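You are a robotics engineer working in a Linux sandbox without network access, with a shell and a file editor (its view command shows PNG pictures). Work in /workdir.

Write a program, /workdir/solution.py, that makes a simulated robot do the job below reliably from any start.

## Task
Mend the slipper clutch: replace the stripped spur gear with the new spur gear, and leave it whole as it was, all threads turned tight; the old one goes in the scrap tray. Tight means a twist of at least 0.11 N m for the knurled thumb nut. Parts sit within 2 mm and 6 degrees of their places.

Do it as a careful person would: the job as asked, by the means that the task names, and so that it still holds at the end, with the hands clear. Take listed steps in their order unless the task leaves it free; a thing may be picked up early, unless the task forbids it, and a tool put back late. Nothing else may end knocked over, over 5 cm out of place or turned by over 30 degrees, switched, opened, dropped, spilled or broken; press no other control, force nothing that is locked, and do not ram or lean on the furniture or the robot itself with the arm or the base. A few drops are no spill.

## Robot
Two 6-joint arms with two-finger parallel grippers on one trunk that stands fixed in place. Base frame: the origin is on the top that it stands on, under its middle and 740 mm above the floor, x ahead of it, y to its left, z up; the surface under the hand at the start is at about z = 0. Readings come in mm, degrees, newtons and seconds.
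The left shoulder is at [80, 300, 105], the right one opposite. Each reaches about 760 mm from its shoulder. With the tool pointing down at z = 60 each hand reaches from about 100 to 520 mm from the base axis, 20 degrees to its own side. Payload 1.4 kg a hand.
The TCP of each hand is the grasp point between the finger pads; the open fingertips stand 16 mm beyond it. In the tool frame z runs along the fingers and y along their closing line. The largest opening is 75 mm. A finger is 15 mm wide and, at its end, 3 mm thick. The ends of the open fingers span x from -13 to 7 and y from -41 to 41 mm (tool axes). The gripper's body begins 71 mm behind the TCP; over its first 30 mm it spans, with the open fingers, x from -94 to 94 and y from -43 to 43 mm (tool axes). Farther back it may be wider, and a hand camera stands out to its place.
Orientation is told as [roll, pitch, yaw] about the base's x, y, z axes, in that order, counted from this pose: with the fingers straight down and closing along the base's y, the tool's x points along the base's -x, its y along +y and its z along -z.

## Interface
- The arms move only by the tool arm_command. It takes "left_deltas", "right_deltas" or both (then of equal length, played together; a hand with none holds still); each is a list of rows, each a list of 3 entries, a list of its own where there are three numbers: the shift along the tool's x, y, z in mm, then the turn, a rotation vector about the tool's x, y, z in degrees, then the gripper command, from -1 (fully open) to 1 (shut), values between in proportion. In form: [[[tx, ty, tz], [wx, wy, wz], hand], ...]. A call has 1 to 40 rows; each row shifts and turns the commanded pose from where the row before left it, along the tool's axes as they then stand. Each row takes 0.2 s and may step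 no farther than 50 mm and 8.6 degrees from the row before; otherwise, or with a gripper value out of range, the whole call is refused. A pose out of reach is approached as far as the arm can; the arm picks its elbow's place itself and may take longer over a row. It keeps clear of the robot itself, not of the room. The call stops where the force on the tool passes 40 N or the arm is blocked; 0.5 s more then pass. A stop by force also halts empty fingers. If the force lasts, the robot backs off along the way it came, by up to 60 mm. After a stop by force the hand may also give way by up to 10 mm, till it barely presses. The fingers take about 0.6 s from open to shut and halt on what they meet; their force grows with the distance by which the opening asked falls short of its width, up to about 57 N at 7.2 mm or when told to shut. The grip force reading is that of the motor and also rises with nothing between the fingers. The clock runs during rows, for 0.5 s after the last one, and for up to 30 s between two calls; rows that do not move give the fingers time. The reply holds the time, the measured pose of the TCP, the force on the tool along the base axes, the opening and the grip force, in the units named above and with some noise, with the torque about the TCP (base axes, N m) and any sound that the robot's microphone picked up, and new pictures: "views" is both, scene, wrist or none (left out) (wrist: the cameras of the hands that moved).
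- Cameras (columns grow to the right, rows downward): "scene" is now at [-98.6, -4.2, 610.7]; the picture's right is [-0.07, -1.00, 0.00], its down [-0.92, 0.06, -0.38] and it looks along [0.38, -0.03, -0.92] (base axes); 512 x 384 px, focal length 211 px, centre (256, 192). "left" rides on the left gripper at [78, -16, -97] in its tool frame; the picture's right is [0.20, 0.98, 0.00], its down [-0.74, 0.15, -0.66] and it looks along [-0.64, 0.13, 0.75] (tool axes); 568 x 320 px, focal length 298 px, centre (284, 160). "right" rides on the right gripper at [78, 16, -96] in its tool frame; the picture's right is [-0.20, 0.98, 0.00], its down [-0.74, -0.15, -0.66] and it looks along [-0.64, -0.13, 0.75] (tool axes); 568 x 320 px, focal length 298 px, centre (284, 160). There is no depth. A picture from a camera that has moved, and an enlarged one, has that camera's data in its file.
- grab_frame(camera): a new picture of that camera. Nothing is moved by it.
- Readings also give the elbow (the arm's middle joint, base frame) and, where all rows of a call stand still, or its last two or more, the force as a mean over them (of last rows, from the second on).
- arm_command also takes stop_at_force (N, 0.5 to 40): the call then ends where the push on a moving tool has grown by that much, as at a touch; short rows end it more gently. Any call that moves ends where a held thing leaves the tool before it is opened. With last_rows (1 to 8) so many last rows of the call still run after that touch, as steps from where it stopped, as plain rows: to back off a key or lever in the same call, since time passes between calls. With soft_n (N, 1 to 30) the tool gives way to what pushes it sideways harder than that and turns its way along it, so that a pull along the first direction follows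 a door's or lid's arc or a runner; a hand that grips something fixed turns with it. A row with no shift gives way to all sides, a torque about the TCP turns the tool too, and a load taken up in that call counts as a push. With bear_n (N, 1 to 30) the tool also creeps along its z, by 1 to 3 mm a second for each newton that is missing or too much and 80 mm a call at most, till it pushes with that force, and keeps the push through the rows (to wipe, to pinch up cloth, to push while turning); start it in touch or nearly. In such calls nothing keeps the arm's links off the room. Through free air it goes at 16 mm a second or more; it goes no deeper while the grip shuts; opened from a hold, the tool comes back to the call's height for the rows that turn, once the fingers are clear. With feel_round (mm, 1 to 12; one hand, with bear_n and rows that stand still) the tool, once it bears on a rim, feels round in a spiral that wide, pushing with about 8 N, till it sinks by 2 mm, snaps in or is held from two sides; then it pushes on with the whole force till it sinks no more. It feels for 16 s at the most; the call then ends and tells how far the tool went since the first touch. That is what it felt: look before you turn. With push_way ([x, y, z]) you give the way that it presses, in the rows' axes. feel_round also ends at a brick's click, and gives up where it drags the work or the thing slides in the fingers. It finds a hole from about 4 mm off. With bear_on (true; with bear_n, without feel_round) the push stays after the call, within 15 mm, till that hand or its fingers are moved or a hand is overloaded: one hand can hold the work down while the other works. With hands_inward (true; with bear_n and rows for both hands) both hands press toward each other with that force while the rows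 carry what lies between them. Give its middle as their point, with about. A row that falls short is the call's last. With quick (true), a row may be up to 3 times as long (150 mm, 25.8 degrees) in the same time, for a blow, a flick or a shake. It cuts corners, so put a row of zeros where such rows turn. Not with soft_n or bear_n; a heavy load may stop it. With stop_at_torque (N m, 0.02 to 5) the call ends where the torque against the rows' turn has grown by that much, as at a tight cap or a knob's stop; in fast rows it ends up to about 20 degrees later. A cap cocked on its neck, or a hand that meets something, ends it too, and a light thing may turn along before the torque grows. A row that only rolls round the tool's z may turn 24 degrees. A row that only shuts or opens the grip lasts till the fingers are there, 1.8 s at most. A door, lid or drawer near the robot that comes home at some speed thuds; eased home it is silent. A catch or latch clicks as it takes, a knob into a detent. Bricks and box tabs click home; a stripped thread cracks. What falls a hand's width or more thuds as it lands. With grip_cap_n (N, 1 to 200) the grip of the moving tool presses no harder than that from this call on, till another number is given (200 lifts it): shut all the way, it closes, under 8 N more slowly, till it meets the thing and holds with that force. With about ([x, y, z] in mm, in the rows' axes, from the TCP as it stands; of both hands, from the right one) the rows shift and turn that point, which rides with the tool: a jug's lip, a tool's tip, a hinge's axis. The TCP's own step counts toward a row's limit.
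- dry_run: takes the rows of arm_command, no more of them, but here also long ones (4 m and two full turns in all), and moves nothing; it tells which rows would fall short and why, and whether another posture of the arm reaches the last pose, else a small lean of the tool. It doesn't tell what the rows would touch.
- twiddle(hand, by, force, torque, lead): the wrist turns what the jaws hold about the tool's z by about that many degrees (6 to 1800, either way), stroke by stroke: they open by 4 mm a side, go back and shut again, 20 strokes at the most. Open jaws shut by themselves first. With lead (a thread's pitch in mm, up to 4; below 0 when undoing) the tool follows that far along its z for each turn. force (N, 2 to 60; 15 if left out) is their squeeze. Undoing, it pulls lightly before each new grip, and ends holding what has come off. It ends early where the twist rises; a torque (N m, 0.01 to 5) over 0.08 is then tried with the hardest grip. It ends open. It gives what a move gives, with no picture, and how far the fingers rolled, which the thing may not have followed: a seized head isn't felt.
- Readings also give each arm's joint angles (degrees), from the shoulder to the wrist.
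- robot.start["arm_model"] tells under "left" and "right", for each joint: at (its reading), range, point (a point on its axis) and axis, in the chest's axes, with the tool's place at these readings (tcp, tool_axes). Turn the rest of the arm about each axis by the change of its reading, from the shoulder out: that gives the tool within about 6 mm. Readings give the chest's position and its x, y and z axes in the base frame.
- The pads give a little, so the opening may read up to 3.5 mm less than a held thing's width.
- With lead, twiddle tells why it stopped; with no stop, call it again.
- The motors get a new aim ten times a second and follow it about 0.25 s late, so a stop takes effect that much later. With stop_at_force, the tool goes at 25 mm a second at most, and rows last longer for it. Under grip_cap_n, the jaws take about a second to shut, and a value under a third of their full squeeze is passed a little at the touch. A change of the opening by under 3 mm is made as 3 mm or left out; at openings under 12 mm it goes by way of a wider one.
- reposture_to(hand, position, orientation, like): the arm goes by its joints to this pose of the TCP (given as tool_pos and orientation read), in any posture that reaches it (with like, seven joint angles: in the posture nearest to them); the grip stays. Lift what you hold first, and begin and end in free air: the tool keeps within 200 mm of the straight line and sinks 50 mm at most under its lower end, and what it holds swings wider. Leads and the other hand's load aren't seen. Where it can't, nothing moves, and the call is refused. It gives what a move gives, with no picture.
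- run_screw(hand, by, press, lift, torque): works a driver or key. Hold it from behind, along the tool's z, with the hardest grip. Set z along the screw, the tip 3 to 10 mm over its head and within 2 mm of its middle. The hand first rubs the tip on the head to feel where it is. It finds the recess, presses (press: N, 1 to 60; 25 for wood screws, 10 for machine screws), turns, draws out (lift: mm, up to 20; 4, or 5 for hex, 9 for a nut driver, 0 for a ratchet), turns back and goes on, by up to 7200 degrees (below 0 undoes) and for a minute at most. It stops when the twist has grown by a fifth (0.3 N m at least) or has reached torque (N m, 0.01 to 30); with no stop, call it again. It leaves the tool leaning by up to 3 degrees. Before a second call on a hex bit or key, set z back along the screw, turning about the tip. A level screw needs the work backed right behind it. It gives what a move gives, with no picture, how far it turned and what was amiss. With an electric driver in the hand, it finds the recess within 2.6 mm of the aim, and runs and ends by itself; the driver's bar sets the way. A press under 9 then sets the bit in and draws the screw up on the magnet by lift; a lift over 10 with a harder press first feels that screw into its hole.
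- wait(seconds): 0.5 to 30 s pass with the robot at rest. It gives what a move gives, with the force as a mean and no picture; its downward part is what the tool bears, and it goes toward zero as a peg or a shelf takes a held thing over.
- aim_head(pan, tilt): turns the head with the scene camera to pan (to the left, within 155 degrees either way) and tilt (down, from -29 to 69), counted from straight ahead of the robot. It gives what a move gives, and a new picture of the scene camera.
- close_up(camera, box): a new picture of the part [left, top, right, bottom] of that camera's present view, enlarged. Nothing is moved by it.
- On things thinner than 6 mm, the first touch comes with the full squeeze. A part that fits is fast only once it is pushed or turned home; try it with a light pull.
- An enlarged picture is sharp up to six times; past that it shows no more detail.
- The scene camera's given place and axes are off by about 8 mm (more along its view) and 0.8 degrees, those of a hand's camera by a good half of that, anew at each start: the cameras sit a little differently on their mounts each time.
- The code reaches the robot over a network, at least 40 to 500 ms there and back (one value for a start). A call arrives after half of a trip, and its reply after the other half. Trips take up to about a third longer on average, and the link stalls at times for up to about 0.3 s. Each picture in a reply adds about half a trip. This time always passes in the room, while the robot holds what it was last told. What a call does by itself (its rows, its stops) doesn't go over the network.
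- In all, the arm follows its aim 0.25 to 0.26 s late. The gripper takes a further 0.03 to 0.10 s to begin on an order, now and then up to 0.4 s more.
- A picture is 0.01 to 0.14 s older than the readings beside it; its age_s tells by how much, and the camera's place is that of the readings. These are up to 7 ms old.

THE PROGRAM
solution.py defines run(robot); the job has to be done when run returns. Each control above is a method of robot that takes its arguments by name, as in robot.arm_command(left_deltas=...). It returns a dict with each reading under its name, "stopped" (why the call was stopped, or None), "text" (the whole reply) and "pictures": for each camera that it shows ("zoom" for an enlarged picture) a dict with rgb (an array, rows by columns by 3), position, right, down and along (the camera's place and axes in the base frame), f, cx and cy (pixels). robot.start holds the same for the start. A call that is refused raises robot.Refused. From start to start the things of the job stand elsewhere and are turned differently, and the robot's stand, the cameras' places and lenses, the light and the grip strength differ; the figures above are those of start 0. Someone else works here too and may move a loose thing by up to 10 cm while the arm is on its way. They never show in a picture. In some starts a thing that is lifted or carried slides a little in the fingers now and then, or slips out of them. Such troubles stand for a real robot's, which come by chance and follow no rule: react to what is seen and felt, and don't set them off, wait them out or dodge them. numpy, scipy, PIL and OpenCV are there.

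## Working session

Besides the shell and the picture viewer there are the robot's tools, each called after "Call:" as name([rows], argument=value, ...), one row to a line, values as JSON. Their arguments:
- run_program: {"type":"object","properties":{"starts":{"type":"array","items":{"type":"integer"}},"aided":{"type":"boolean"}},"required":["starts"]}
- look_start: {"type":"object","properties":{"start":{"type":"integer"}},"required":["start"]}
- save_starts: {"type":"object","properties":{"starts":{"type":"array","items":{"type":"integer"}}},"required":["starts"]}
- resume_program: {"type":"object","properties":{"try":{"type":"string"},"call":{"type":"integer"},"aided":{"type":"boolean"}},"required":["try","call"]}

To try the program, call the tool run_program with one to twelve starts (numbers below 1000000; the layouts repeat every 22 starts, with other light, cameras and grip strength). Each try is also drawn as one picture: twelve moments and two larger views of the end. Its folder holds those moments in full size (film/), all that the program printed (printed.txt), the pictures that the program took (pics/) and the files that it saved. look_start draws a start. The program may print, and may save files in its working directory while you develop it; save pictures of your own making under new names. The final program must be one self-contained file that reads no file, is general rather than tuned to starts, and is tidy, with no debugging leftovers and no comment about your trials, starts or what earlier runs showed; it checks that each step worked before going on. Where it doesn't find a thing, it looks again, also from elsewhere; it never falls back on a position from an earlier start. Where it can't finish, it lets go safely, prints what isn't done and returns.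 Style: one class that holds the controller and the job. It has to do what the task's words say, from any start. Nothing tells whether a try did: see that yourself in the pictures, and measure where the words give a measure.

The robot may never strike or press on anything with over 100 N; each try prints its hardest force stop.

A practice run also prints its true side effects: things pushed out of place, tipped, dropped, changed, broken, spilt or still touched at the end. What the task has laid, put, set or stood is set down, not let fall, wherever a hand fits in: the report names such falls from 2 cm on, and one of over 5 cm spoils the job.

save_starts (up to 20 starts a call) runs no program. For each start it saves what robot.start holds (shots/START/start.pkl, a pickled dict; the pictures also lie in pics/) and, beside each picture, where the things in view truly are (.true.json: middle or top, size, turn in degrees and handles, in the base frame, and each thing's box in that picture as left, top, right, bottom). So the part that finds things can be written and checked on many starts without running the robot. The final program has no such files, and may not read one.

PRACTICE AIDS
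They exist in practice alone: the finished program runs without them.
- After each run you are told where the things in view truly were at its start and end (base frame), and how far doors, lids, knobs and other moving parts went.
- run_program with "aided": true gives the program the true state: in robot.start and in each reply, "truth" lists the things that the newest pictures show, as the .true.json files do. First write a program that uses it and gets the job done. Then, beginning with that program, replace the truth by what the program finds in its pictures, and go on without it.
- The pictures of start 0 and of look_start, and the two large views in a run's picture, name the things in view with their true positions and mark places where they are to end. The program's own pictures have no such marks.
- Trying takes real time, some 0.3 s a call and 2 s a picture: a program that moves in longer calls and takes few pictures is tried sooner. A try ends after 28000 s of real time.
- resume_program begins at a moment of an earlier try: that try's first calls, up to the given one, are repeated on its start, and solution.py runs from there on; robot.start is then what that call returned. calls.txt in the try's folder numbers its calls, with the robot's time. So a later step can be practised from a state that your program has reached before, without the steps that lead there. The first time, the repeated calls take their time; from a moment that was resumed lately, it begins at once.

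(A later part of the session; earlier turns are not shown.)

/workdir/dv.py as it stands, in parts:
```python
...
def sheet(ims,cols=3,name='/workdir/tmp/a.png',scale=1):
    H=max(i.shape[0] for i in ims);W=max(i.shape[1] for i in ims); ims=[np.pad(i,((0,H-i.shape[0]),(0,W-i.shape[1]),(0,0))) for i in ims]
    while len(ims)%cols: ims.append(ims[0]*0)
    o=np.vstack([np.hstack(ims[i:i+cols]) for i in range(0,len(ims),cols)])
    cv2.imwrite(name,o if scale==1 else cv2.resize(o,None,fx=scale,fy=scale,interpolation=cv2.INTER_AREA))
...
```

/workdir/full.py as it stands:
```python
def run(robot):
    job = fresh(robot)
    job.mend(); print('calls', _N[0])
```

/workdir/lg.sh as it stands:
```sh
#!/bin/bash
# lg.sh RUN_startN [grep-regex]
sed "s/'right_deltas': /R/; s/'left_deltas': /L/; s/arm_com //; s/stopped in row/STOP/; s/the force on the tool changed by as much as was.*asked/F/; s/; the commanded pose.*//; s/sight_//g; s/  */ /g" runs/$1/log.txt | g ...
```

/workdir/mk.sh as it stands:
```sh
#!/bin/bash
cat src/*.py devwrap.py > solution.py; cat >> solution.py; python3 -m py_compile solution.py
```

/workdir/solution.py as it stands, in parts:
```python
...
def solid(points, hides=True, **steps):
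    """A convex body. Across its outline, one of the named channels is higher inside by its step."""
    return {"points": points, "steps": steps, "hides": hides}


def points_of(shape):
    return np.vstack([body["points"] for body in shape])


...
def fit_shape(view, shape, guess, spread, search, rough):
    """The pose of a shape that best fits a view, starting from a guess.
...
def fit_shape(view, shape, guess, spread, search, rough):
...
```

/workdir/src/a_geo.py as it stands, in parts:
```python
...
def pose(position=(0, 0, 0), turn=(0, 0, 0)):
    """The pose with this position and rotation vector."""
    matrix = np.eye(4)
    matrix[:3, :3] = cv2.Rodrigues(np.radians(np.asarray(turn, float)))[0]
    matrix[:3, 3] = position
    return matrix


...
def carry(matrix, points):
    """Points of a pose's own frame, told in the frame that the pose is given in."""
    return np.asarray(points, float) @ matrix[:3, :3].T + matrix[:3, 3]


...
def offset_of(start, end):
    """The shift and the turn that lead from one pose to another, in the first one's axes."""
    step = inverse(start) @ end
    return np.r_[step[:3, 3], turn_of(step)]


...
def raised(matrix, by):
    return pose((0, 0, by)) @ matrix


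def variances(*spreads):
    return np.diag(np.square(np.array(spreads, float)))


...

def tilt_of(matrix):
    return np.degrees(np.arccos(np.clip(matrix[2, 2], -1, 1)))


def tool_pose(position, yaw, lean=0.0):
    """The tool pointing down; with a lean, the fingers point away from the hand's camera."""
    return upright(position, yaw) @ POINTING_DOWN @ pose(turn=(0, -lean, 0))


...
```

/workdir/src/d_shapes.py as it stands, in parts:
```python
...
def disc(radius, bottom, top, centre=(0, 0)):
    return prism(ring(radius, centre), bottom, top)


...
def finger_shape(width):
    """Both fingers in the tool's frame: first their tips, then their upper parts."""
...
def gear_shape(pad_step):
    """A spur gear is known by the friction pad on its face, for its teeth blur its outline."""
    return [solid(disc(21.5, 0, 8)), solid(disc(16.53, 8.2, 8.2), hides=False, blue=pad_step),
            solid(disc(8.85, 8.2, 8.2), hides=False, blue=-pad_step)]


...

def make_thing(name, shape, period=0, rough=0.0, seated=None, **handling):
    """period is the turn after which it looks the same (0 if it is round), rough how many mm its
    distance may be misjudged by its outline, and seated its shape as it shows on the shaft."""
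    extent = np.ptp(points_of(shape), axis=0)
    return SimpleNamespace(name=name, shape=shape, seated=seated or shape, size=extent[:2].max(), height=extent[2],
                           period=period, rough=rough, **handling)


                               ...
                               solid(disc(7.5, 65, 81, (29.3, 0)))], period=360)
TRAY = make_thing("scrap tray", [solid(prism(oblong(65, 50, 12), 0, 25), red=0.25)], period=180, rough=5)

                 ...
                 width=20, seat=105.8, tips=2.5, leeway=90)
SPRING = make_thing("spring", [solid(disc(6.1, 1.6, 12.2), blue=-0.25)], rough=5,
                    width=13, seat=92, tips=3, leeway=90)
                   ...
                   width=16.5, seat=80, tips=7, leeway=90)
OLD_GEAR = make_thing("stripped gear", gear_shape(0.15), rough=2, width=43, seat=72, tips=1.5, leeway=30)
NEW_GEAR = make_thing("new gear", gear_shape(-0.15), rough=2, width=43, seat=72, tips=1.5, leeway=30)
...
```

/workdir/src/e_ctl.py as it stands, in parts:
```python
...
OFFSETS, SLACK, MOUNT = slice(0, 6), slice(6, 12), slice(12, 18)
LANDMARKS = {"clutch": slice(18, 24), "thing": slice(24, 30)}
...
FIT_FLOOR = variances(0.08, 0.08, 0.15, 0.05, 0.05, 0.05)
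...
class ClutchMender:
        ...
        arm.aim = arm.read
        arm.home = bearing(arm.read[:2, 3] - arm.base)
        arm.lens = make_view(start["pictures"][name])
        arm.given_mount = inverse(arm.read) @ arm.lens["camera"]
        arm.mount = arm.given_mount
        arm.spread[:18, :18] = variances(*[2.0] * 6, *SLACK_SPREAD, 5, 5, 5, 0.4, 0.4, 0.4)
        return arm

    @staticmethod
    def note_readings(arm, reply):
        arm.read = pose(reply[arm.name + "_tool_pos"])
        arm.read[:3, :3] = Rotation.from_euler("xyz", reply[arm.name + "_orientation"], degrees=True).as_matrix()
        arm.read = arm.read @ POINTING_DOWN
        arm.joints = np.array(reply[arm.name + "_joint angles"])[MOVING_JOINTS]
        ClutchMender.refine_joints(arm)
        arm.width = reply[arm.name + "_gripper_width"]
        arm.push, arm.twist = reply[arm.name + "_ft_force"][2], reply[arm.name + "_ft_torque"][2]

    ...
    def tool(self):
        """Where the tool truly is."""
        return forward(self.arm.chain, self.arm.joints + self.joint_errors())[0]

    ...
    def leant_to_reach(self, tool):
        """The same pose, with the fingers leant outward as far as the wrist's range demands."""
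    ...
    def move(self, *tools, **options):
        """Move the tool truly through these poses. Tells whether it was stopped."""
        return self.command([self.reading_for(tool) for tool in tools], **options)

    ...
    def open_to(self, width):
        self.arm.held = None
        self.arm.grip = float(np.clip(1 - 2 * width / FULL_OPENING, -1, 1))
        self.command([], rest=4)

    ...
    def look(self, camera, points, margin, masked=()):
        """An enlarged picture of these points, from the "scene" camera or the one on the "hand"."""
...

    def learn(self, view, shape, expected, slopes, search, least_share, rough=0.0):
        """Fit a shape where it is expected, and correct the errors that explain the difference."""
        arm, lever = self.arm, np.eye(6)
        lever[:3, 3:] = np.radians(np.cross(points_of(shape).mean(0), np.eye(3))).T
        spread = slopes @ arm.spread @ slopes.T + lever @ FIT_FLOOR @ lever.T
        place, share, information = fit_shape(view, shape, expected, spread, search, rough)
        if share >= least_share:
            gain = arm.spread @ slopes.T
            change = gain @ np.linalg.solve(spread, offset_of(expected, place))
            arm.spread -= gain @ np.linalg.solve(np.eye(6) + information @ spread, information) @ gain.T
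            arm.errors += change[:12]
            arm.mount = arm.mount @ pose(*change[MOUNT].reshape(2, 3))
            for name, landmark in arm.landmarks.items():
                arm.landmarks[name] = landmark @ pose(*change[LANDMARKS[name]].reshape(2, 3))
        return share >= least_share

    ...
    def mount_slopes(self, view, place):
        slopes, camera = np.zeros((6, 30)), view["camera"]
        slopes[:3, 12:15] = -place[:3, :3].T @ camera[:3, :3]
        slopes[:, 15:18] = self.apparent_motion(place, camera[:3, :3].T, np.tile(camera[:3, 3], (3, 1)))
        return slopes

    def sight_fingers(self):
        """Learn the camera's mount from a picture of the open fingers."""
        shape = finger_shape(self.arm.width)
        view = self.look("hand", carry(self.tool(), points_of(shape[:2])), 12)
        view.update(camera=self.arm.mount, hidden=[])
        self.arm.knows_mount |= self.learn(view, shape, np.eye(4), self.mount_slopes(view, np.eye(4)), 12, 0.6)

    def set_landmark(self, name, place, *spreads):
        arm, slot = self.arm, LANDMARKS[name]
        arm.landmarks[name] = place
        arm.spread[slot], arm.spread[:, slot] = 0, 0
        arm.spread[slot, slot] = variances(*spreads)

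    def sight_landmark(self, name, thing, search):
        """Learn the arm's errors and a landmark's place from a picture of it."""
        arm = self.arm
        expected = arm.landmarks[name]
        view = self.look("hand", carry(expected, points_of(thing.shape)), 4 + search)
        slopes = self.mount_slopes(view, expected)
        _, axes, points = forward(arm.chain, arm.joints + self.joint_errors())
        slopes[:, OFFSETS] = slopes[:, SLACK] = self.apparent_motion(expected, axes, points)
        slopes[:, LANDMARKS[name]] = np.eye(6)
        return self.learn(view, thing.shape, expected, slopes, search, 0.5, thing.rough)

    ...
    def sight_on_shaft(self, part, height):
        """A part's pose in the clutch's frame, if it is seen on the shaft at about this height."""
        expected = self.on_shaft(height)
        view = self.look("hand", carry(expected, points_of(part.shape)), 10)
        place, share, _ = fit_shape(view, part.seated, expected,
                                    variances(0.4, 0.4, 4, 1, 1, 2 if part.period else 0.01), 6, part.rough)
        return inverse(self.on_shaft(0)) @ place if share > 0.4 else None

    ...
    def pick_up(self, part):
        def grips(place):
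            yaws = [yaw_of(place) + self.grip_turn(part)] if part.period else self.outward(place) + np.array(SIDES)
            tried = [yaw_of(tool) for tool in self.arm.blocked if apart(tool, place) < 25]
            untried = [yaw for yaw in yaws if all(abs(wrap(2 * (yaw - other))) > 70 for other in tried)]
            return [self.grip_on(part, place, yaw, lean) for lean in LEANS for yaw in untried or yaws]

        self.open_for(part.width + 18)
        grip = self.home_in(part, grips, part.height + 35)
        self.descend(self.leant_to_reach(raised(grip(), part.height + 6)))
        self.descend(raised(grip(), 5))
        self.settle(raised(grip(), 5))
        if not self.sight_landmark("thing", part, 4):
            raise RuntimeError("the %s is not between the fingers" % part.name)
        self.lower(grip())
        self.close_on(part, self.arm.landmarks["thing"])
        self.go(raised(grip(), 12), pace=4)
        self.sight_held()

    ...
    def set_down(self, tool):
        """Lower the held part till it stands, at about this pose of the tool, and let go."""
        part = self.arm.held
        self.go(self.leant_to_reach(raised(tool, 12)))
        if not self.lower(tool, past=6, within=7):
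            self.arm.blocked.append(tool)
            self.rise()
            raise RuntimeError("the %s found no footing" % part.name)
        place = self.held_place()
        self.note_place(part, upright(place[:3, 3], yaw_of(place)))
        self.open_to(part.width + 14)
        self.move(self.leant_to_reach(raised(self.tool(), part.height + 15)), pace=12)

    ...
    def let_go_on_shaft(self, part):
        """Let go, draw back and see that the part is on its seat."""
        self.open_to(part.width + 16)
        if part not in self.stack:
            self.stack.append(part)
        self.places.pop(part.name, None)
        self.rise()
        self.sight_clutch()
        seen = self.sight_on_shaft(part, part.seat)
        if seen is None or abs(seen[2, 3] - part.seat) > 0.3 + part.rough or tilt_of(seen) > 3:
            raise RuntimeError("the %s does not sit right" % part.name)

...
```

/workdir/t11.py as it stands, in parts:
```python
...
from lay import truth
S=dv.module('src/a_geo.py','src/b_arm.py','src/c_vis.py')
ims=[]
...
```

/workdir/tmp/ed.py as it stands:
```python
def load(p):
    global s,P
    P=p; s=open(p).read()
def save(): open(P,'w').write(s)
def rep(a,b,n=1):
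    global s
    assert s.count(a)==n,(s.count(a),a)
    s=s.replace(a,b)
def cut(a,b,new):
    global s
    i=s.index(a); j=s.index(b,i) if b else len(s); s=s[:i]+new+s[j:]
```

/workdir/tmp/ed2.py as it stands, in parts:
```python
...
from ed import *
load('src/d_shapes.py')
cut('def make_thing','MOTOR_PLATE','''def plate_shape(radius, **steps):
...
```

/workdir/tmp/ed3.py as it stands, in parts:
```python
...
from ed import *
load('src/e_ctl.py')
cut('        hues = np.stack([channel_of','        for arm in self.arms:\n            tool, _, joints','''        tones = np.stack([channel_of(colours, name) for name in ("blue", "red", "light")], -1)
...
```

```bash
cd /workdir; for s in 5 35; do W=190 ./lg.sh 027_start$s | awk '/>>> scrap/,/CHECKPOINT/' | grep -v dry_run; done; for s in 5 11 16 26 8 35; do W=150 ./lg.sh 027_start$s 'on_shaft<' | awk '{printf "%s %s/%s  ", $3,$6,$10}' | tr -d '['; echo; done; W=190 ./lg.sh 027_start35 | grep -B9 -A14 -m1 '!!!' | grep -v dry_run
```

```text
[218 428s] >>> scrap stripped gear
[223 436s] {R26} [-10.4, -148.8, 94.8] [-0.8, -3.0, 160.7] F [-1.2, -0.3, 0.9] T [-0.07, 0.03, 0.01] w 41.9 37.6 
[224 436s] f049 home_in share 0.72 moved [ 3.67 5.82 0.87 0.06 -0. -0.2 ] at [ -3.4 -147.9 0.9 44.9]
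[225 438s] {R2} [-12.3, -141.2, 59.9] [-0.8, -3.0, 160.5] F [0.0, -0.4, 0.5] T [-0.02, -0.01, -0.02] w 41.9 36.8 
[226 438s] f050 held<scrap share 0.80 moved [ 0.09 -0.08 0.17 -0.61 -0.32 0. ] at [ -0.9 0.1 16.3 -156.5]
[226 438s] f051 held<scrap share 0.76 moved [ 0.85 0.06 1.17 -0.73 -0.96 0. ] at [ -0.1 0.3 15.4 -156.5]
[227 438s] f052 scrap share 0.62 moved [-0.28 -1.22 0.25 0.09 -0.01 -0.13] at [ -2.5 -149.5 1. 44.8]
[228 440s] {R1} [-11.3, -142.1, 36.9] [-1.5, -3.0, 160.2] F [-0.8, 2.3, 0.1] T [-0.03, 0.0, 0.06] w 41.9 37.3 
[229 441s] {R7, 'stop_at_force': 5} [-11.8, -141.3, 27.1] [-1.7, -2.9, 160.3] F [0.2, -0.2, 1.1] T [0.07, 0.03, 0.04] w 41.9 37.0 STOP 6 (right hand): F
[230 443s] {R3, 'stop_at_force': 9} [-11.7, -141.3, 27.0] [-1.7, -2.9, 160.2] F [0.8, 0.0, 2.4] T [0.09, 0.03, 0.04] w 41.9 37.2 STOP 3 (right hand): F
[231 444s] TRUTH stripped spur gear ([187.0, 4.0, 76.0], -135.0, 0) -> ([15.0, -145.0, 8.0], -40.0, 0)
[231 444s] TRUTH scrap tray ([7.0, -148.0, 13.0], -135.0, 0) -> ([10.0, -142.0, 13.0], -135.0, 0)
[231 444s] {R4} [-11.3, -141.9, 27.2] [-1.6, -2.7, 160.2] F [0.0, -0.9, 0.5] T [0.02, -0.02, 0.0] w 57.0 0.1 
[232 445s] {R2} [-12.0, -141.7, 49.2] [-1.7, -2.8, 160.4] F [1.1, 0.1, -1.7] T [-0.01, 0.0, 0.0] w 57.0 0.1 
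[233 446s] {R2} [-12.1, -142.4, 93.3] [-1.7, -2.8, 160.4] F [1.2, -0.6, -2.1] T [0.0, -0.03, 0.05] w 57.0 0.0 
[234 446s] f053 scrap share 0.34 moved [ 0.67 -2.48 3.18 -0.12 -0.03 -0.06] at [ 0.1 -150.6 4.3 44.6]
[234 446s] >>> seek stripped gear
[236 446s] f054 seek<scrap share 0.75 moved [ 0.39 -0.32 -0.1 0.2 0.06 -0. ] at [ 6.9 -146.1 7.7 -0. ]
[236 446s] <<< seek [ 6.87 -146.15 7.68 0. 0. -0. ]
[236 446s] CHECKPOINT gear
[212 433s] >>> scrap stripped gear
[220 444s] {R23} [462.9, -383.3, 93.7] [-1.9, 0.3, 10.4] F [-3.5, 0.5, -0.1] T [-0.04, 0.0, -0.02] w 41.9 34.9 
[221 444s] f042 home_in share 0.86 moved [ 2.08 3.27 -0.45 -0.05 0.08 0.27] at [ 464.1 -390.4 -0.7 134.8]
[222 446s] {R2} [459.0, -384.6, 57.8] [-1.8, 0.4, 10.3] F [0.8, -0.2, 0.1] T [0.01, 0.0, 0.0] w 41.9 34.7 
[223 446s] f043 held<scrap share 0.72 moved [-0.02 -0.02 0.04 -0.13 0.1 0. ] at [ 0.8 -0.1 16.8 29.9]
[223 446s] f044 held<scrap share 0.72 moved [-0.13 -0.06 0.21 -0.12 0.14 0. ] at [ 0.9 -0. 16.7 29.9]
[224 446s] f045 scrap share 0.77 moved [-0.42 -0.08 -0.13 0.04 0.03 -0.1 ] at [ 464.1 -390.2 -0.8 134.8]
[225 448s] {R1} [458.4, -384.2, 35.9] [-1.9, 0.3, 10.3] F [2.1, -1.0, 1.2] T [-0.02, 0.03, -0.02] w 41.9 34.2 
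[226 450s] {R6, 'stop_at_force': 5} [458.4, -385.5, 20.7] [-1.9, 0.3, 10.2] F [-1.4, 1.1, 0.5] T [0.0, 0.02, -0.01] w 41.9 34.7 STOP 6 (right hand): F
[227 452s] TRUTH stripped spur gear ([315.0, -202.0, 76.0], -45.0, 0) -> ([460.0, -391.0, 8.0], -17.0, 0)
[227 452s] TRUTH scrap tray ([467.0, -382.0, 13.0], -45.0, 0) -> ([468.0, -389.0, 13.0], -45.0, 0)
[227 452s] {R4} [458.3, -385.4, 20.6] [-1.9, 0.3, 10.2] F [2.5, 0.8, 2.3] T [-0.04, -0.02, 0.01] w 56.8 0.2 
[228 453s] {R2} [457.1, -387.5, 41.8] [-1.8, 0.4, 9.8] F [1.7, 0.0, -0.4] T [-0.03, 0.0, 0.02] w 56.8 0.0 
[229 454s] {R2} [455.7, -389.0, 85.7] [-1.9, 0.3, 9.6] F [-5.7, 0.5, -1.3] T [0.02, -0.05, 0.01] w 56.8 0.0 
[230 454s] f046 scrap share 0.50 moved [-1.91 -1.27 -3.13 -0.04 0.11 -0.13] at [ 466. -391.6 -3.8 134.5]
[230 454s] >>> seek stripped gear
[232 454s] f047 seek<scrap share 0.83 moved [ 0.44 0.01 -0.02 -0.11 0.02 -0. ] at [ 455.8 -399.9 3.6 0. ]
[232 454s] <<< seek [ 455.77 -399.9 3.59 0. 0. 0. ]
[232 454s] CHECKPOINT gear
f063 0.93/-1.01  f072 0.90/0.74  f081 0.68/0.34  f090 0.91/0.08  f105 0.94/0.04  
f061 0.92/-0.56  f070 0.92/1.18  f079 0.61/0.8  f088 0.94/-0.03  f103 0.92/0.07  
f064 0.86/-0.32  f075 0.79/1.09  f084 0.51/1.25  f093 0.93/-0.03  f108 0.96/-0.07  
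f070 0.92/-0.07  f079 0.50/0.03  f081 0.88/0.37  f090 0.88/0.49  f099 0.65/0.27  f108 0.89/-0.  f123 0.98/0.34  
f056 0.92/-1.15  f065 0.85/0.38  f074 0.63/-1.23  f083 0.95/-0.01  f098 0.98/0.26  
f059 0.91/0.26  f068 0.93/0.41  f077 0.63/-0.58  f086 0.86/-0.06  f101 0.95/0.4  
[236 467s] {R33} [184.4, 45.2, 80.7] [-1.5, -0.8, 67.0] F [-0.5, -0.2, 0.6] T [-0.03, 0.0, -0.02] w 60.7 0.0 
[237 467s] f048 home_in share 1.00 moved [ 1.69 -0.48 3.77 0.08 -0.02 -0.05] at [189.4 39.3 25.3 0.1]
[238 469s] {R6, 'stop_at_force': 5} [185.1, 42.9, 55.7] [-1.5, -0.7, 66.9] F [-0.2, -1.1, -0.3] T [0.0, 0.01, -0.04] w 60.7 0.1 
[239 470s] {R2, 'stop_at_force': 5} [186.0, 43.1, 47.1] [-1.5, -0.7, 66.8] F [1.2, -0.1, 0.6] T [-0.02, 0.03, -0.01] w 60.7 0.0 
[240 471s] {R1} [184.4, 42.7, 46.2] [-1.5, -0.6, 67.0] F [0.1, 2.2, 0.4] T [-0.01, 0.0, -0.01] w 60.7 0.1 
[241 472s] {R1} [183.5, 42.1, 45.5] [-1.6, -0.5, 67.3] F [1.9, 1.3, 1.0] T [0.03, 0.01, -0.01] w 60.7 0.0 
[242 473s] {R1} [184.0, 43.2, 46.2] [-1.5, -0.6, 67.3] F [-0.4, -1.4, -0.4] T [0.01, -0.01, 0.0] w 60.7 0.1 
[243 473s] f049 pick_up share 0.13 moved [-0.33 -0.48 1.22 0.02 -0.02 -0. ] at [188.7 38.7 26.4 0.2]
[243 473s] !!! pick_up the new gear is not between the fingers
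[243 473s] CHECKPOINT recover
[243 473s] >>> recover new gear
[244 476s] {R6} [183.0, 42.7, 147.3] [-1.5, -4.5, 67.5] F [1.2, 0.3, -1.8] T [0.03, 0.04, 0.04] w 60.7 0.1 
[245 478s] {R4} [183.1, 42.8, 147.9] [-1.4, -4.5, 67.5] F [-1.3, -1.4, -0.4] T [0.0, 0.05, 0.0] w 74.9 0.0 
[245 478s] >>> seek_again new gear
[247 480s] {R8} [152.5, -45.5, 149.6] [-1.6, -1.2, 67.5] F [-0.6, -2.3, -1.7] T [0.03, -0.01, -0.02] w 74.9 0.2 
[247 480s] >>> seek new gear
[249 480s] f050 seek<seek_again share 1.00 moved [-0.81 -0.02 0.91 0.6 0.22 -0. ] at [188.2 39.3 26.1 -0. ]
[249 480s] <<< seek [188.2 39.25 26.11 0. 0. -0. ]
[249 480s] >>> pick_up new gear
[250 483s] {R4} [152.5, -45.5, 149.4] [-1.6, -0.9, 67.5] F [0.0, -1.6, -0.7] T [0.04, 0.02, 0.0] w 60.7 0.0 
[252 487s] {R10} [183.4, 40.9, 83.7] [-1.6, -0.8, 67.3] F [1.2, 2.1, -0.1] T [-0.03, -0.03, 0.02] w 60.7 0.0 
```

```bash
cd /workdir && python3 - <<'E'
import cv2,dv
r='runs/027_start'
ims=[cv2.imread(r+f+'.jpg') for f in ['5/f049','5/f052','5/f053','35/f045','35/f046','35/f049','26/f079','16/f084','26/f099']]
dv.sheet(ims,3)
E
```

```text
(no output)
```

View /workdir/tmp/a.png

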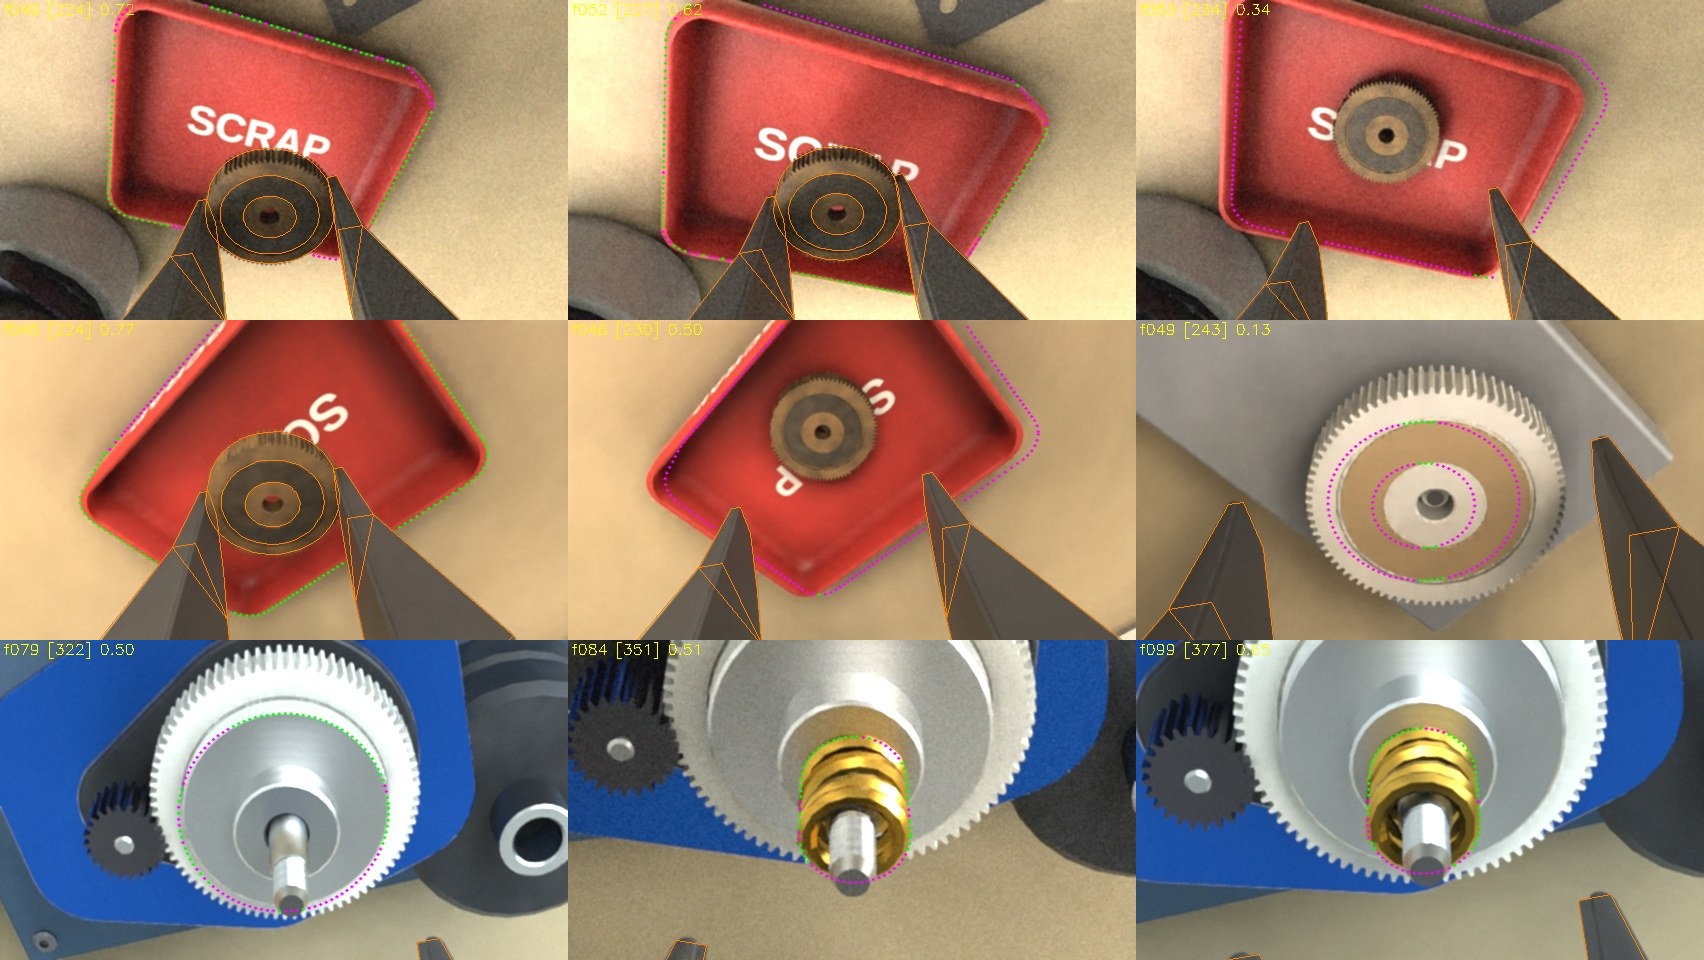

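```bash
cd /workdir && cat > tmp/ed4.py <<'E'
import sys; sys.path.insert(0,'tmp')
from ed import *
load('src/e_ctl.py')
cut('    def learn(self','    @staticmethod\n    def apparent_motion','''    def learn(self, view, thing, expected, slopes, search, slot):
        """Fit a thing where it is expected, and correct the errors that explain the difference.

        If it fits badly, the shift in this slot of the errors is doubted and it is fitted again.
        """
        arm, lever, doubt = self.arm, np.eye(6), np.zeros(30)
        lever[:3, 3:] = np.radians(np.cross(points_of(thing.shape).mean(0), np.eye(3))).T
        doubt[slot][:2] = (search / 2) ** 2
        fits = []
        for prior in (arm.spread, arm.spread + np.diag(doubt)):
            spread = slopes @ prior @ slopes.T + lever @ FIT_FLOOR @ lever.T
            fits.append((*fit_shape(view, thing.shape, expected, spread, search, thing.rough), prior, spread))
            if fits[0][1] > 0.8:
                break
        place, share, information, prior, spread = fits[fits[-1][1] > fits[0][1] + 0.1]
        if share < thing.least_share:
            return False
        gain = prior @ slopes.T
        change = gain @ np.linalg.solve(spread, offset_of(expected, place))
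        arm.spread = prior - gain @ np.linalg.solve(np.eye(6) + information @ spread, information) @ gain.T
        arm.errors += change[:12]
        arm.mount = arm.mount @ pose(*change[MOUNT].reshape(2, 3))
        for name, landmark in arm.landmarks.items():
            arm.landmarks[name] = landmark @ pose(*change[LANDMARKS[name]].reshape(2, 3))
        return True

''')
cut('        shape = finger_shape(self.arm.width)\n','    def set_landmark','''        fingers = make_thing("fingers", finger_shape(self.arm.width), least_share=0.6)
        view = self.look("hand", carry(self.tool(), points_of(fingers.shape[:2])), 12)
        view.update(camera=self.arm.mount, hidden=[])
        self.arm.knows_mount |= self.learn(view, fingers, np.eye(4), self.mount_slopes(view, np.eye(4)), 12, MOUNT)

''')
rep('return self.learn(view, thing.shape, expected, slopes, search, 0.5, thing.rough)','return self.learn(view, thing, expected, slopes, search, LANDMARKS[name])')
rep('variances(0.4, 0.4, 4, 1, 1, 2 if part.period else 0.01), 6, part.rough)','variances(0.4, 0.4, 4, 0.4, 0.4, 2 if part.period else 0.01), 6, part.rough)')
rep(' > 0.3 + part.rough or tilt_of(seen) > 3:',' > 0.3 + part.rough:')
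rep('''        self.open_to(part.width + 14)
        self.move(self.leant_to_reach(raised(self.tool(), part.height + 15)), pace=12)''','''        self.move(raised(self.tool(), 1))
        self.open_to(part.width + 14)
        self.move(self.leant_to_reach(raised(self.tool(), part.height + 15)), pace=12)''')
rep('if not self.sight_landmark("thing", part, 4):','if not self.sight_landmark("thing", part, 6):')
save()
load('src/d_shapes.py')
rep('period=0, rough=0.0, seated=None, **handling):','period=0, rough=0.0, seated=None, least_share=0.5, **handling):')
rep('''distance may be misjudged by its outline, and seated its shape as it shows on the shaft."""''','''distance may be misjudged by its outline, seated its shape as it shows on the shaft, and
    least_share how much of its outline has to be seen."""''')
rep('period=period, rough=rough, **handling)','period=period, rough=rough, least_share=least_share, **handling)')
rep('''SPRING = make_thing("spring", [solid(disc(6.1, 1.6, 12.2), blue=-0.25)], rough=5,''','''SPRING = make_thing("spring", [COILS], seated=[COILS, solid(disc(2.6, 14, 22.5))], rough=5,''')
rep('TRAY = make_thing(','COILS = solid(disc(6.1, 1.6, 12.2), blue=-0.25)\nTRAY = make_thing(')
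rep('gear_shape(0.15), rough=2, width=43, seat=72, tips=1.5','gear_shape(0.15), rough=2, width=43, seat=72, tips=2.5')
save()
load('src/a_geo.py')
cut('def tilt_of','def tool_pose','')
save()
E
python3 tmp/ed4.py && ./mk.sh < full.py && grep -c tilt_of solution.py
```

```text
0
```

Call:
run_program(starts=[40,43,44,45,46,47,50,51,53,54,58,59], aided=true)

```text
start 40: the program ran to its end; ended at 905 s after 466 calls; force stops 0; side effects: none; picture: runs/028_start40/film.png
truly, at the start (base frame, mm): new spur gear middle [318.0, 243.0, 24.0], turned -155.0 degrees; gear cover middle [182.0, -2.0, 92.0], turned -135.0 degrees; scrap tray top [7.0, -148.0, 4.0], turned -135.0 degrees; peg block middle [271.0, 221.0, 13.0], turned -155.0 degrees; leaflet middle [453.0, -72.0, 133.0], turned -132.0 degrees; duct tape middle [99.0, -587.0, 24.0], turned -135.0 degrees
truly, at the end (base frame, mm): gear cover middle [182.0, -2.0, 92.0], turned -135.0 degrees; stripped spur gear middle [14.0, -150.0, 8.0], turned -44.0 degrees; scrap tray top [7.0, -148.0, 4.0], turned -135.0 degrees; peg block middle [271.0, 221.0, 13.0], turned -155.0 degrees; scrap tray middle [7.0, -148.0, 13.0], turned -135.0 degrees; leaflet middle [419.0, -60.0, 133.0], turned -141.0 degrees; duct tape middle [99.0, -587.0, 24.0], turned -135.0 degrees
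The clutch is mended.
calls 466

start 43: the program ran to its end; ended at 1000 s after 493 calls; force stops 0; side effects: none; picture: runs/028_start43/film.png
truly, at the start (base frame, mm): new spur gear middle [154.0, 241.0, 24.0], turned -98.0 degrees; gear cover middle [182.0, -2.0, 92.0], turned -135.0 degrees; scrap tray top [7.0, -148.0, 4.0], turned -135.0 degrees; leaflet middle [435.0, -73.0, 133.0], turned -147.0 degrees; peg block middle [147.0, 189.0, 13.0], turned -98.0 degrees; scrap tray middle [7.0, -148.0, 13.0], turned -135.0 degrees; duct tape middle [99.0, -587.0, 24.0], turned -135.0 degrees
truly, at the end (base frame, mm): gear cover middle [182.0, -2.0, 92.0], turned -135.0 degrees; stripped spur gear middle [22.0, -151.0, 8.0], turned -46.0 degrees; scrap tray top [7.0, -148.0, 4.0], turned -135.0 degrees; peg block middle [147.0, 189.0, 13.0], turned -98.0 degrees; scrap tray middle [7.0, -148.0, 13.0], turned -135.0 degrees; leaflet middle [434.0, -72.0, 133.0], turned -147.0 degrees; duct tape middle [99.0, -587.0, 24.0], turned -135.0 degrees
The clutch is mended.
calls 493

start 44: the program ran to its end; ended at 917 s after 466 calls; force stops 0; side effects: none; picture: runs/028_start44/film.png
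truly, at the start (base frame, mm): new spur gear middle [407.0, 239.0, 24.0], turned -129.0 degrees; gear cover middle [182.0, -2.0, 92.0], turned -135.0 degrees; scrap tray top [7.0, -148.0, 4.0], turned -135.0 degrees; peg block middle [374.0, 199.0, 13.0], turned -129.0 degrees; leaflet middle [465.0, -81.0, 133.0], turned -146.0 degrees; scrap tray middle [7.0, -148.0, 13.0], turned -135.0 degrees; duct tape middle [99.0, -587.0, 24.0], turned -135.0 degrees
truly, at the end (base frame, mm): new spur gear middle [188.0, 3.0, 76.0], turned 138.0 degrees; gear cover middle [182.0, -2.0, 92.0], turned -135.0 degrees; stripped spur gear middle [13.0, -150.0, 8.0], turned -41.0 degrees; scrap tray top [7.0, -148.0, 4.0], turned -135.0 degrees; peg block middle [374.0, 199.0, 13.0], turned -129.0 degrees; scrap tray middle [7.0, -148.0, 13.0], turned -135.0 degrees; duct tape middle [99.0, -587.0, 24.0], turned -135.0 degrees; leaflet middle [458.0, -76.0, 133.0], turned -147.0 degrees
The clutch is mended.
calls 466

start 45: the program ran to its end; ended at 1051 s after 1717 calls; force stops 0; side effects: none; picture: runs/028_start45/film.png
truly, at the start (base frame, mm): new spur gear middle [60.0, -106.0, 24.0], turned -39.0 degrees; gear cover middle [320.0, -136.0, 92.0], turned -45.0 degrees; scrap tray top [467.0, -311.0, 4.0], turned -45.0 degrees; scrap tray middle [467.0, -311.0, 13.0], turned -45.0 degrees; leaflet middle [509.0, 35.0, 133.0], turned -48.0 degrees; peg block middle [101.0, -139.0, 13.0], turned -39.0 degrees
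truly, at the end (base frame, mm): new spur gear middle [60.0, -106.0, 24.0], turned -39.0 degrees; slipper plate middle [315.0, -131.0, 86.0], turned -45.0 degrees; slipper spring middle [315.0, -131.0, 99.0], turned -45.0 degrees; knurled thumb nut middle [181.0, -239.0, 10.0], turned -45.0 degrees; gear cover middle [264.0, -275.0, 29.0], turned 6.0 degrees; stripped spur gear middle [315.0, -131.0, 76.0], turned -45.0 degrees; scrap tray top [467.0, -311.0, 4.0], turned -45.0 degrees; peg block middle [101.0, -139.0, 13.0], turned -39.0 degrees; scrap tray middle [467.0, -311.0, 13.0], turned -45.0 degrees; leaflet middle [509.0, 35.0, 133.0], turned -48.0 degrees
Trying again: the thumb nut slipped out of the fingers
Trying again: the thumb nut is not to be found
Trying again: the thumb nut is not to be found
Trying again: the thumb nut is not to be found
Trying again: the thumb nut is not to be found
Trying again: the thumb nut is not to be found
Trying again: the thumb nut is not to be found
Trying again: the thumb nut is not to be found
Trying again: the thumb nut is not to be found
Trying again: the thumb nut is not to be found
Trying again: the thumb nut is not to be found
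Trying again: the thumb nut is not to be found
Giving up: the thumb nut is not to be found
Not done: the thumb nut is not taken off.
Not done: the spring is not taken off.
Not done: the slipper plate is not taken off.
Not done: the stripped gear is not put in the scrap tray.
Not done: the new gear is not put on.
Not done: the slipper plate is not put on.
Not done: the spring is not put on.
Not done: the thumb nut is not screwed on tight.
Not done: the gear cover is not snapped on.
calls 1717

start 46: the program ran to its end; ended at 834 s after 490 calls; force stops 0; side effects: none; picture: runs/028_start46/film.png
truly, at the start (base frame, mm): new spur gear middle [182.0, 7.0, 24.0], turned -82.0 degrees; gear cover middle [320.0, -207.0, 92.0], turned -45.0 degrees; scrap tray top [467.0, -382.0, 4.0], turned -45.0 degrees; scrap tray middle [467.0, -382.0, 13.0], turned -45.0 degrees; leaflet middle [534.0, -76.0, 133.0], turned -37.0 degrees; peg block middle [189.0, -45.0, 13.0], turned -82.0 degrees
truly, at the end (base frame, mm): gear cover middle [320.0, -207.0, 92.0], turned -44.0 degrees; stripped spur gear middle [465.0, -375.0, 8.0], turned -91.0 degrees; scrap tray top [467.0, -382.0, 4.0], turned -45.0 degrees; peg block middle [189.0, -45.0, 13.0], turned -82.0 degrees; leaflet middle [534.0, -76.0, 133.0], turned -37.0 degrees; scrap tray middle [467.0, -382.0, 13.0], turned -45.0 degrees
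The clutch is mended.
calls 490

start 47: the program ran to its end; ended at 883 s after 466 calls; force stops 0; side effects: none; picture: runs/028_start47/film.png
truly, at the start (base frame, mm): new spur gear middle [107.0, 29.0, 24.0], turned -35.0 degrees; gear cover middle [355.0, -171.0, 92.0], turned -45.0 degrees; scrap tray top [502.0, -346.0, 4.0], turned -45.0 degrees; scrap tray middle [502.0, -346.0, 13.0], turned -45.0 degrees; leaflet middle [505.0, -9.0, 133.0], turned -54.0 degrees; peg block middle [149.0, -1.0, 13.0], turned -35.0 degrees
truly, at the end (base frame, mm): gear cover middle [355.0, -171.0, 92.0], turned -45.0 degrees; stripped spur gear middle [500.0, -338.0, 8.0], turned -109.0 degrees; scrap tray top [502.0, -346.0, 4.0], turned -45.0 degrees; scrap tray middle [502.0, -346.0, 13.0], turned -45.0 degrees; peg block middle [149.0, -1.0, 13.0], turned -35.0 degrees; leaflet middle [505.0, -9.0, 133.0], turned -54.0 degrees; notebook middle [14.0, 615.0, 7.0], turned -53.0 degrees
The clutch is mended.
calls 466

start 50: the program ran to its end; ended at 904 s after 440 calls; force stops 0; side effects: none; picture: runs/028_start50/film.png
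truly, at the start (base frame, mm): new spur gear middle [123.0, 60.0, 24.0], turned -38.0 degrees; gear cover middle [284.0, -171.0, 92.0], turned -45.0 degrees; scrap tray top [431.0, -346.0, 4.0], turned -45.0 degrees; scrap tray middle [431.0, -346.0, 13.0], turned -45.0 degrees; leaflet middle [472.0, 39.0, 133.0], turned -29.0 degrees; peg block middle [164.0, 28.0, 13.0], turned -38.0 degrees
truly, at the end (base frame, mm): gear cover middle [285.0, -171.0, 92.0], turned -45.0 degrees; stripped spur gear middle [425.0, -348.0, 8.0], turned -37.0 degrees; scrap tray top [431.0, -346.0, 4.0], turned -45.0 degrees; leaflet middle [472.0, 39.0, 133.0], turned -29.0 degrees; scrap tray middle [431.0, -346.0, 13.0], turned -45.0 degrees; peg block middle [164.0, 28.0, 13.0], turned -38.0 degrees
The clutch is mended.
calls 440

start 51: the program ran to its end; ended at 961 s after 468 calls; force stops 0; side effects: none; picture: runs/028_start51/film.png
truly, at the start (base frame, mm): new spur gear middle [173.0, 27.0, 24.0], turned -73.0 degrees; gear cover middle [355.0, -171.0, 92.0], turned -45.0 degrees; scrap tray top [502.0, -346.0, 4.0], turned -45.0 degrees; scrap tray middle [502.0, -346.0, 13.0], turned -45.0 degrees; leaflet middle [507.0, -7.0, 133.0], turned -40.0 degrees; peg block middle [188.0, -23.0, 13.0], turned -73.0 degrees
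truly, at the end (base frame, mm): gear cover middle [355.0, -171.0, 92.0], turned -45.0 degrees; stripped spur gear middle [498.0, -338.0, 8.0], turned -112.0 degrees; scrap tray top [502.0, -346.0, 4.0], turned -45.0 degrees; leaflet middle [507.0, -7.0, 133.0], turned -40.0 degrees; peg block middle [188.0, -23.0, 13.0], turned -73.0 degrees; scrap tray middle [502.0, -346.0, 13.0], turned -45.0 degrees
The clutch is mended.
calls 468

start 53: the program ran to its end; ended at 848 s after 488 calls; force stops 0; side effects: none; picture: runs/028_start53/film.png
truly, at the start (base frame, mm): new spur gear middle [127.0, -76.0, 24.0], turned -79.0 degrees; gear cover middle [355.0, -171.0, 92.0], turned -45.0 degrees; scrap tray top [502.0, -346.0, 4.0], turned -45.0 degrees; scrap tray middle [502.0, -346.0, 13.0], turned -45.0 degrees; peg block middle [138.0, -127.0, 13.0], turned -79.0 degrees; leaflet middle [561.0, 26.0, 133.0], turned -53.0 degrees
truly, at the end (base frame, mm): gear cover middle [355.0, -171.0, 92.0], turned -45.0 degrees; stripped spur gear middle [501.0, -337.0, 8.0], turned -130.0 degrees; scrap tray top [502.0, -346.0, 4.0], turned -45.0 degrees; peg block middle [138.0, -127.0, 13.0], turned -79.0 degrees; scrap tray middle [502.0, -346.0, 13.0], turned -45.0 degrees; leaflet middle [561.0, 26.0, 133.0], turned -53.0 degrees; notebook middle [14.0, 615.0, 7.0], turned -53.0 degrees
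Trying again: the spring slipped out of the fingers
The clutch is mended.
calls 488

start 54: the program ran to its end; ended at 889 s after 445 calls; force stops 0; side effects: none; picture: runs/028_start54/film.png
truly, at the start (base frame, mm): new spur gear middle [145.0, -181.0, 24.0], turned -63.0 degrees; gear cover middle [355.0, -171.0, 92.0], turned -45.0 degrees; scrap tray top [502.0, -346.0, 4.0], turned -45.0 degrees; scrap tray middle [502.0, -346.0, 13.0], turned -45.0 degrees; peg block middle [168.0, -227.0, 13.0], turned -63.0 degrees; leaflet middle [497.0, -14.0, 133.0], turned -63.0 degrees; notebook middle [14.0, 615.0, 7.0], turned -53.0 degrees
truly, at the end (base frame, mm): gear cover middle [355.0, -171.0, 92.0], turned -44.0 degrees; stripped spur gear middle [501.0, -342.0, 8.0], turned -110.0 degrees; scrap tray top [502.0, -346.0, 4.0], turned -45.0 degrees; peg block middle [168.0, -227.0, 13.0], turned -63.0 degrees; scrap tray middle [502.0, -346.0, 13.0], turned -45.0 degrees; leaflet middle [497.0, -14.0, 133.0], turned -63.0 degrees; notebook middle [14.0, 615.0, 7.0], turned -53.0 degrees
The clutch is mended.
calls 445

start 58: the program ran to its end; ended at 833 s after 447 calls; force stops 0; side effects: none; picture: runs/028_start58/film.png
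truly, at the start (base frame, mm): new spur gear middle [177.0, 37.0, 24.0], turned -38.0 degrees; gear cover middle [355.0, -171.0, 92.0], turned -45.0 degrees; scrap tray top [502.0, -346.0, 4.0], turned -45.0 degrees; scrap tray middle [502.0, -346.0, 13.0], turned -45.0 degrees; peg block middle [218.0, 5.0, 13.0], turned -38.0 degrees; leaflet middle [590.0, -23.0, 133.0], turned -26.0 degrees
truly, at the end (base frame, mm): gear cover middle [355.0, -171.0, 92.0], turned -45.0 degrees; stripped spur gear middle [499.0, -338.0, 8.0], turned -110.0 degrees; scrap tray top [502.0, -346.0, 4.0], turned -45.0 degrees; peg block middle [218.0, 5.0, 13.0], turned -38.0 degrees; leaflet middle [590.0, -23.0, 133.0], turned -26.0 degrees; scrap tray middle [502.0, -346.0, 13.0], turned -45.0 degrees
The clutch is mended.
calls 447

start 59: the program ran to its end; ended at 852 s after 463 calls; force stops 0; side effects: none; picture: runs/028_start59/film.png
truly, at the start (base frame, mm): new spur gear middle [177.0, 50.0, 24.0], turned -23.0 degrees; gear cover middle [355.0, -171.0, 92.0], turned -45.0 degrees; scrap tray top [502.0, -346.0, 4.0], turned -45.0 degrees; scrap tray middle [502.0, -346.0, 13.0], turned -45.0 degrees; peg block middle [224.0, 30.0, 13.0], turned -23.0 degrees; leaflet middle [534.0, 62.0, 133.0], turned -52.0 degrees
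truly, at the end (base frame, mm): gear cover middle [355.0, -171.0, 92.0], turned -45.0 degrees; stripped spur gear middle [499.0, -338.0, 8.0], turned -111.0 degrees; scrap tray top [502.0, -346.0, 4.0], turned -45.0 degrees; peg block middle [225.0, 30.0, 13.0], turned -23.0 degrees; leaflet middle [534.0, 62.0, 133.0], turned -52.0 degrees; scrap tray middle [502.0, -346.0, 13.0], turned -45.0 degrees
Trying again: the slipper plate is not between the fingers
The clutch is mended.
calls 463
```

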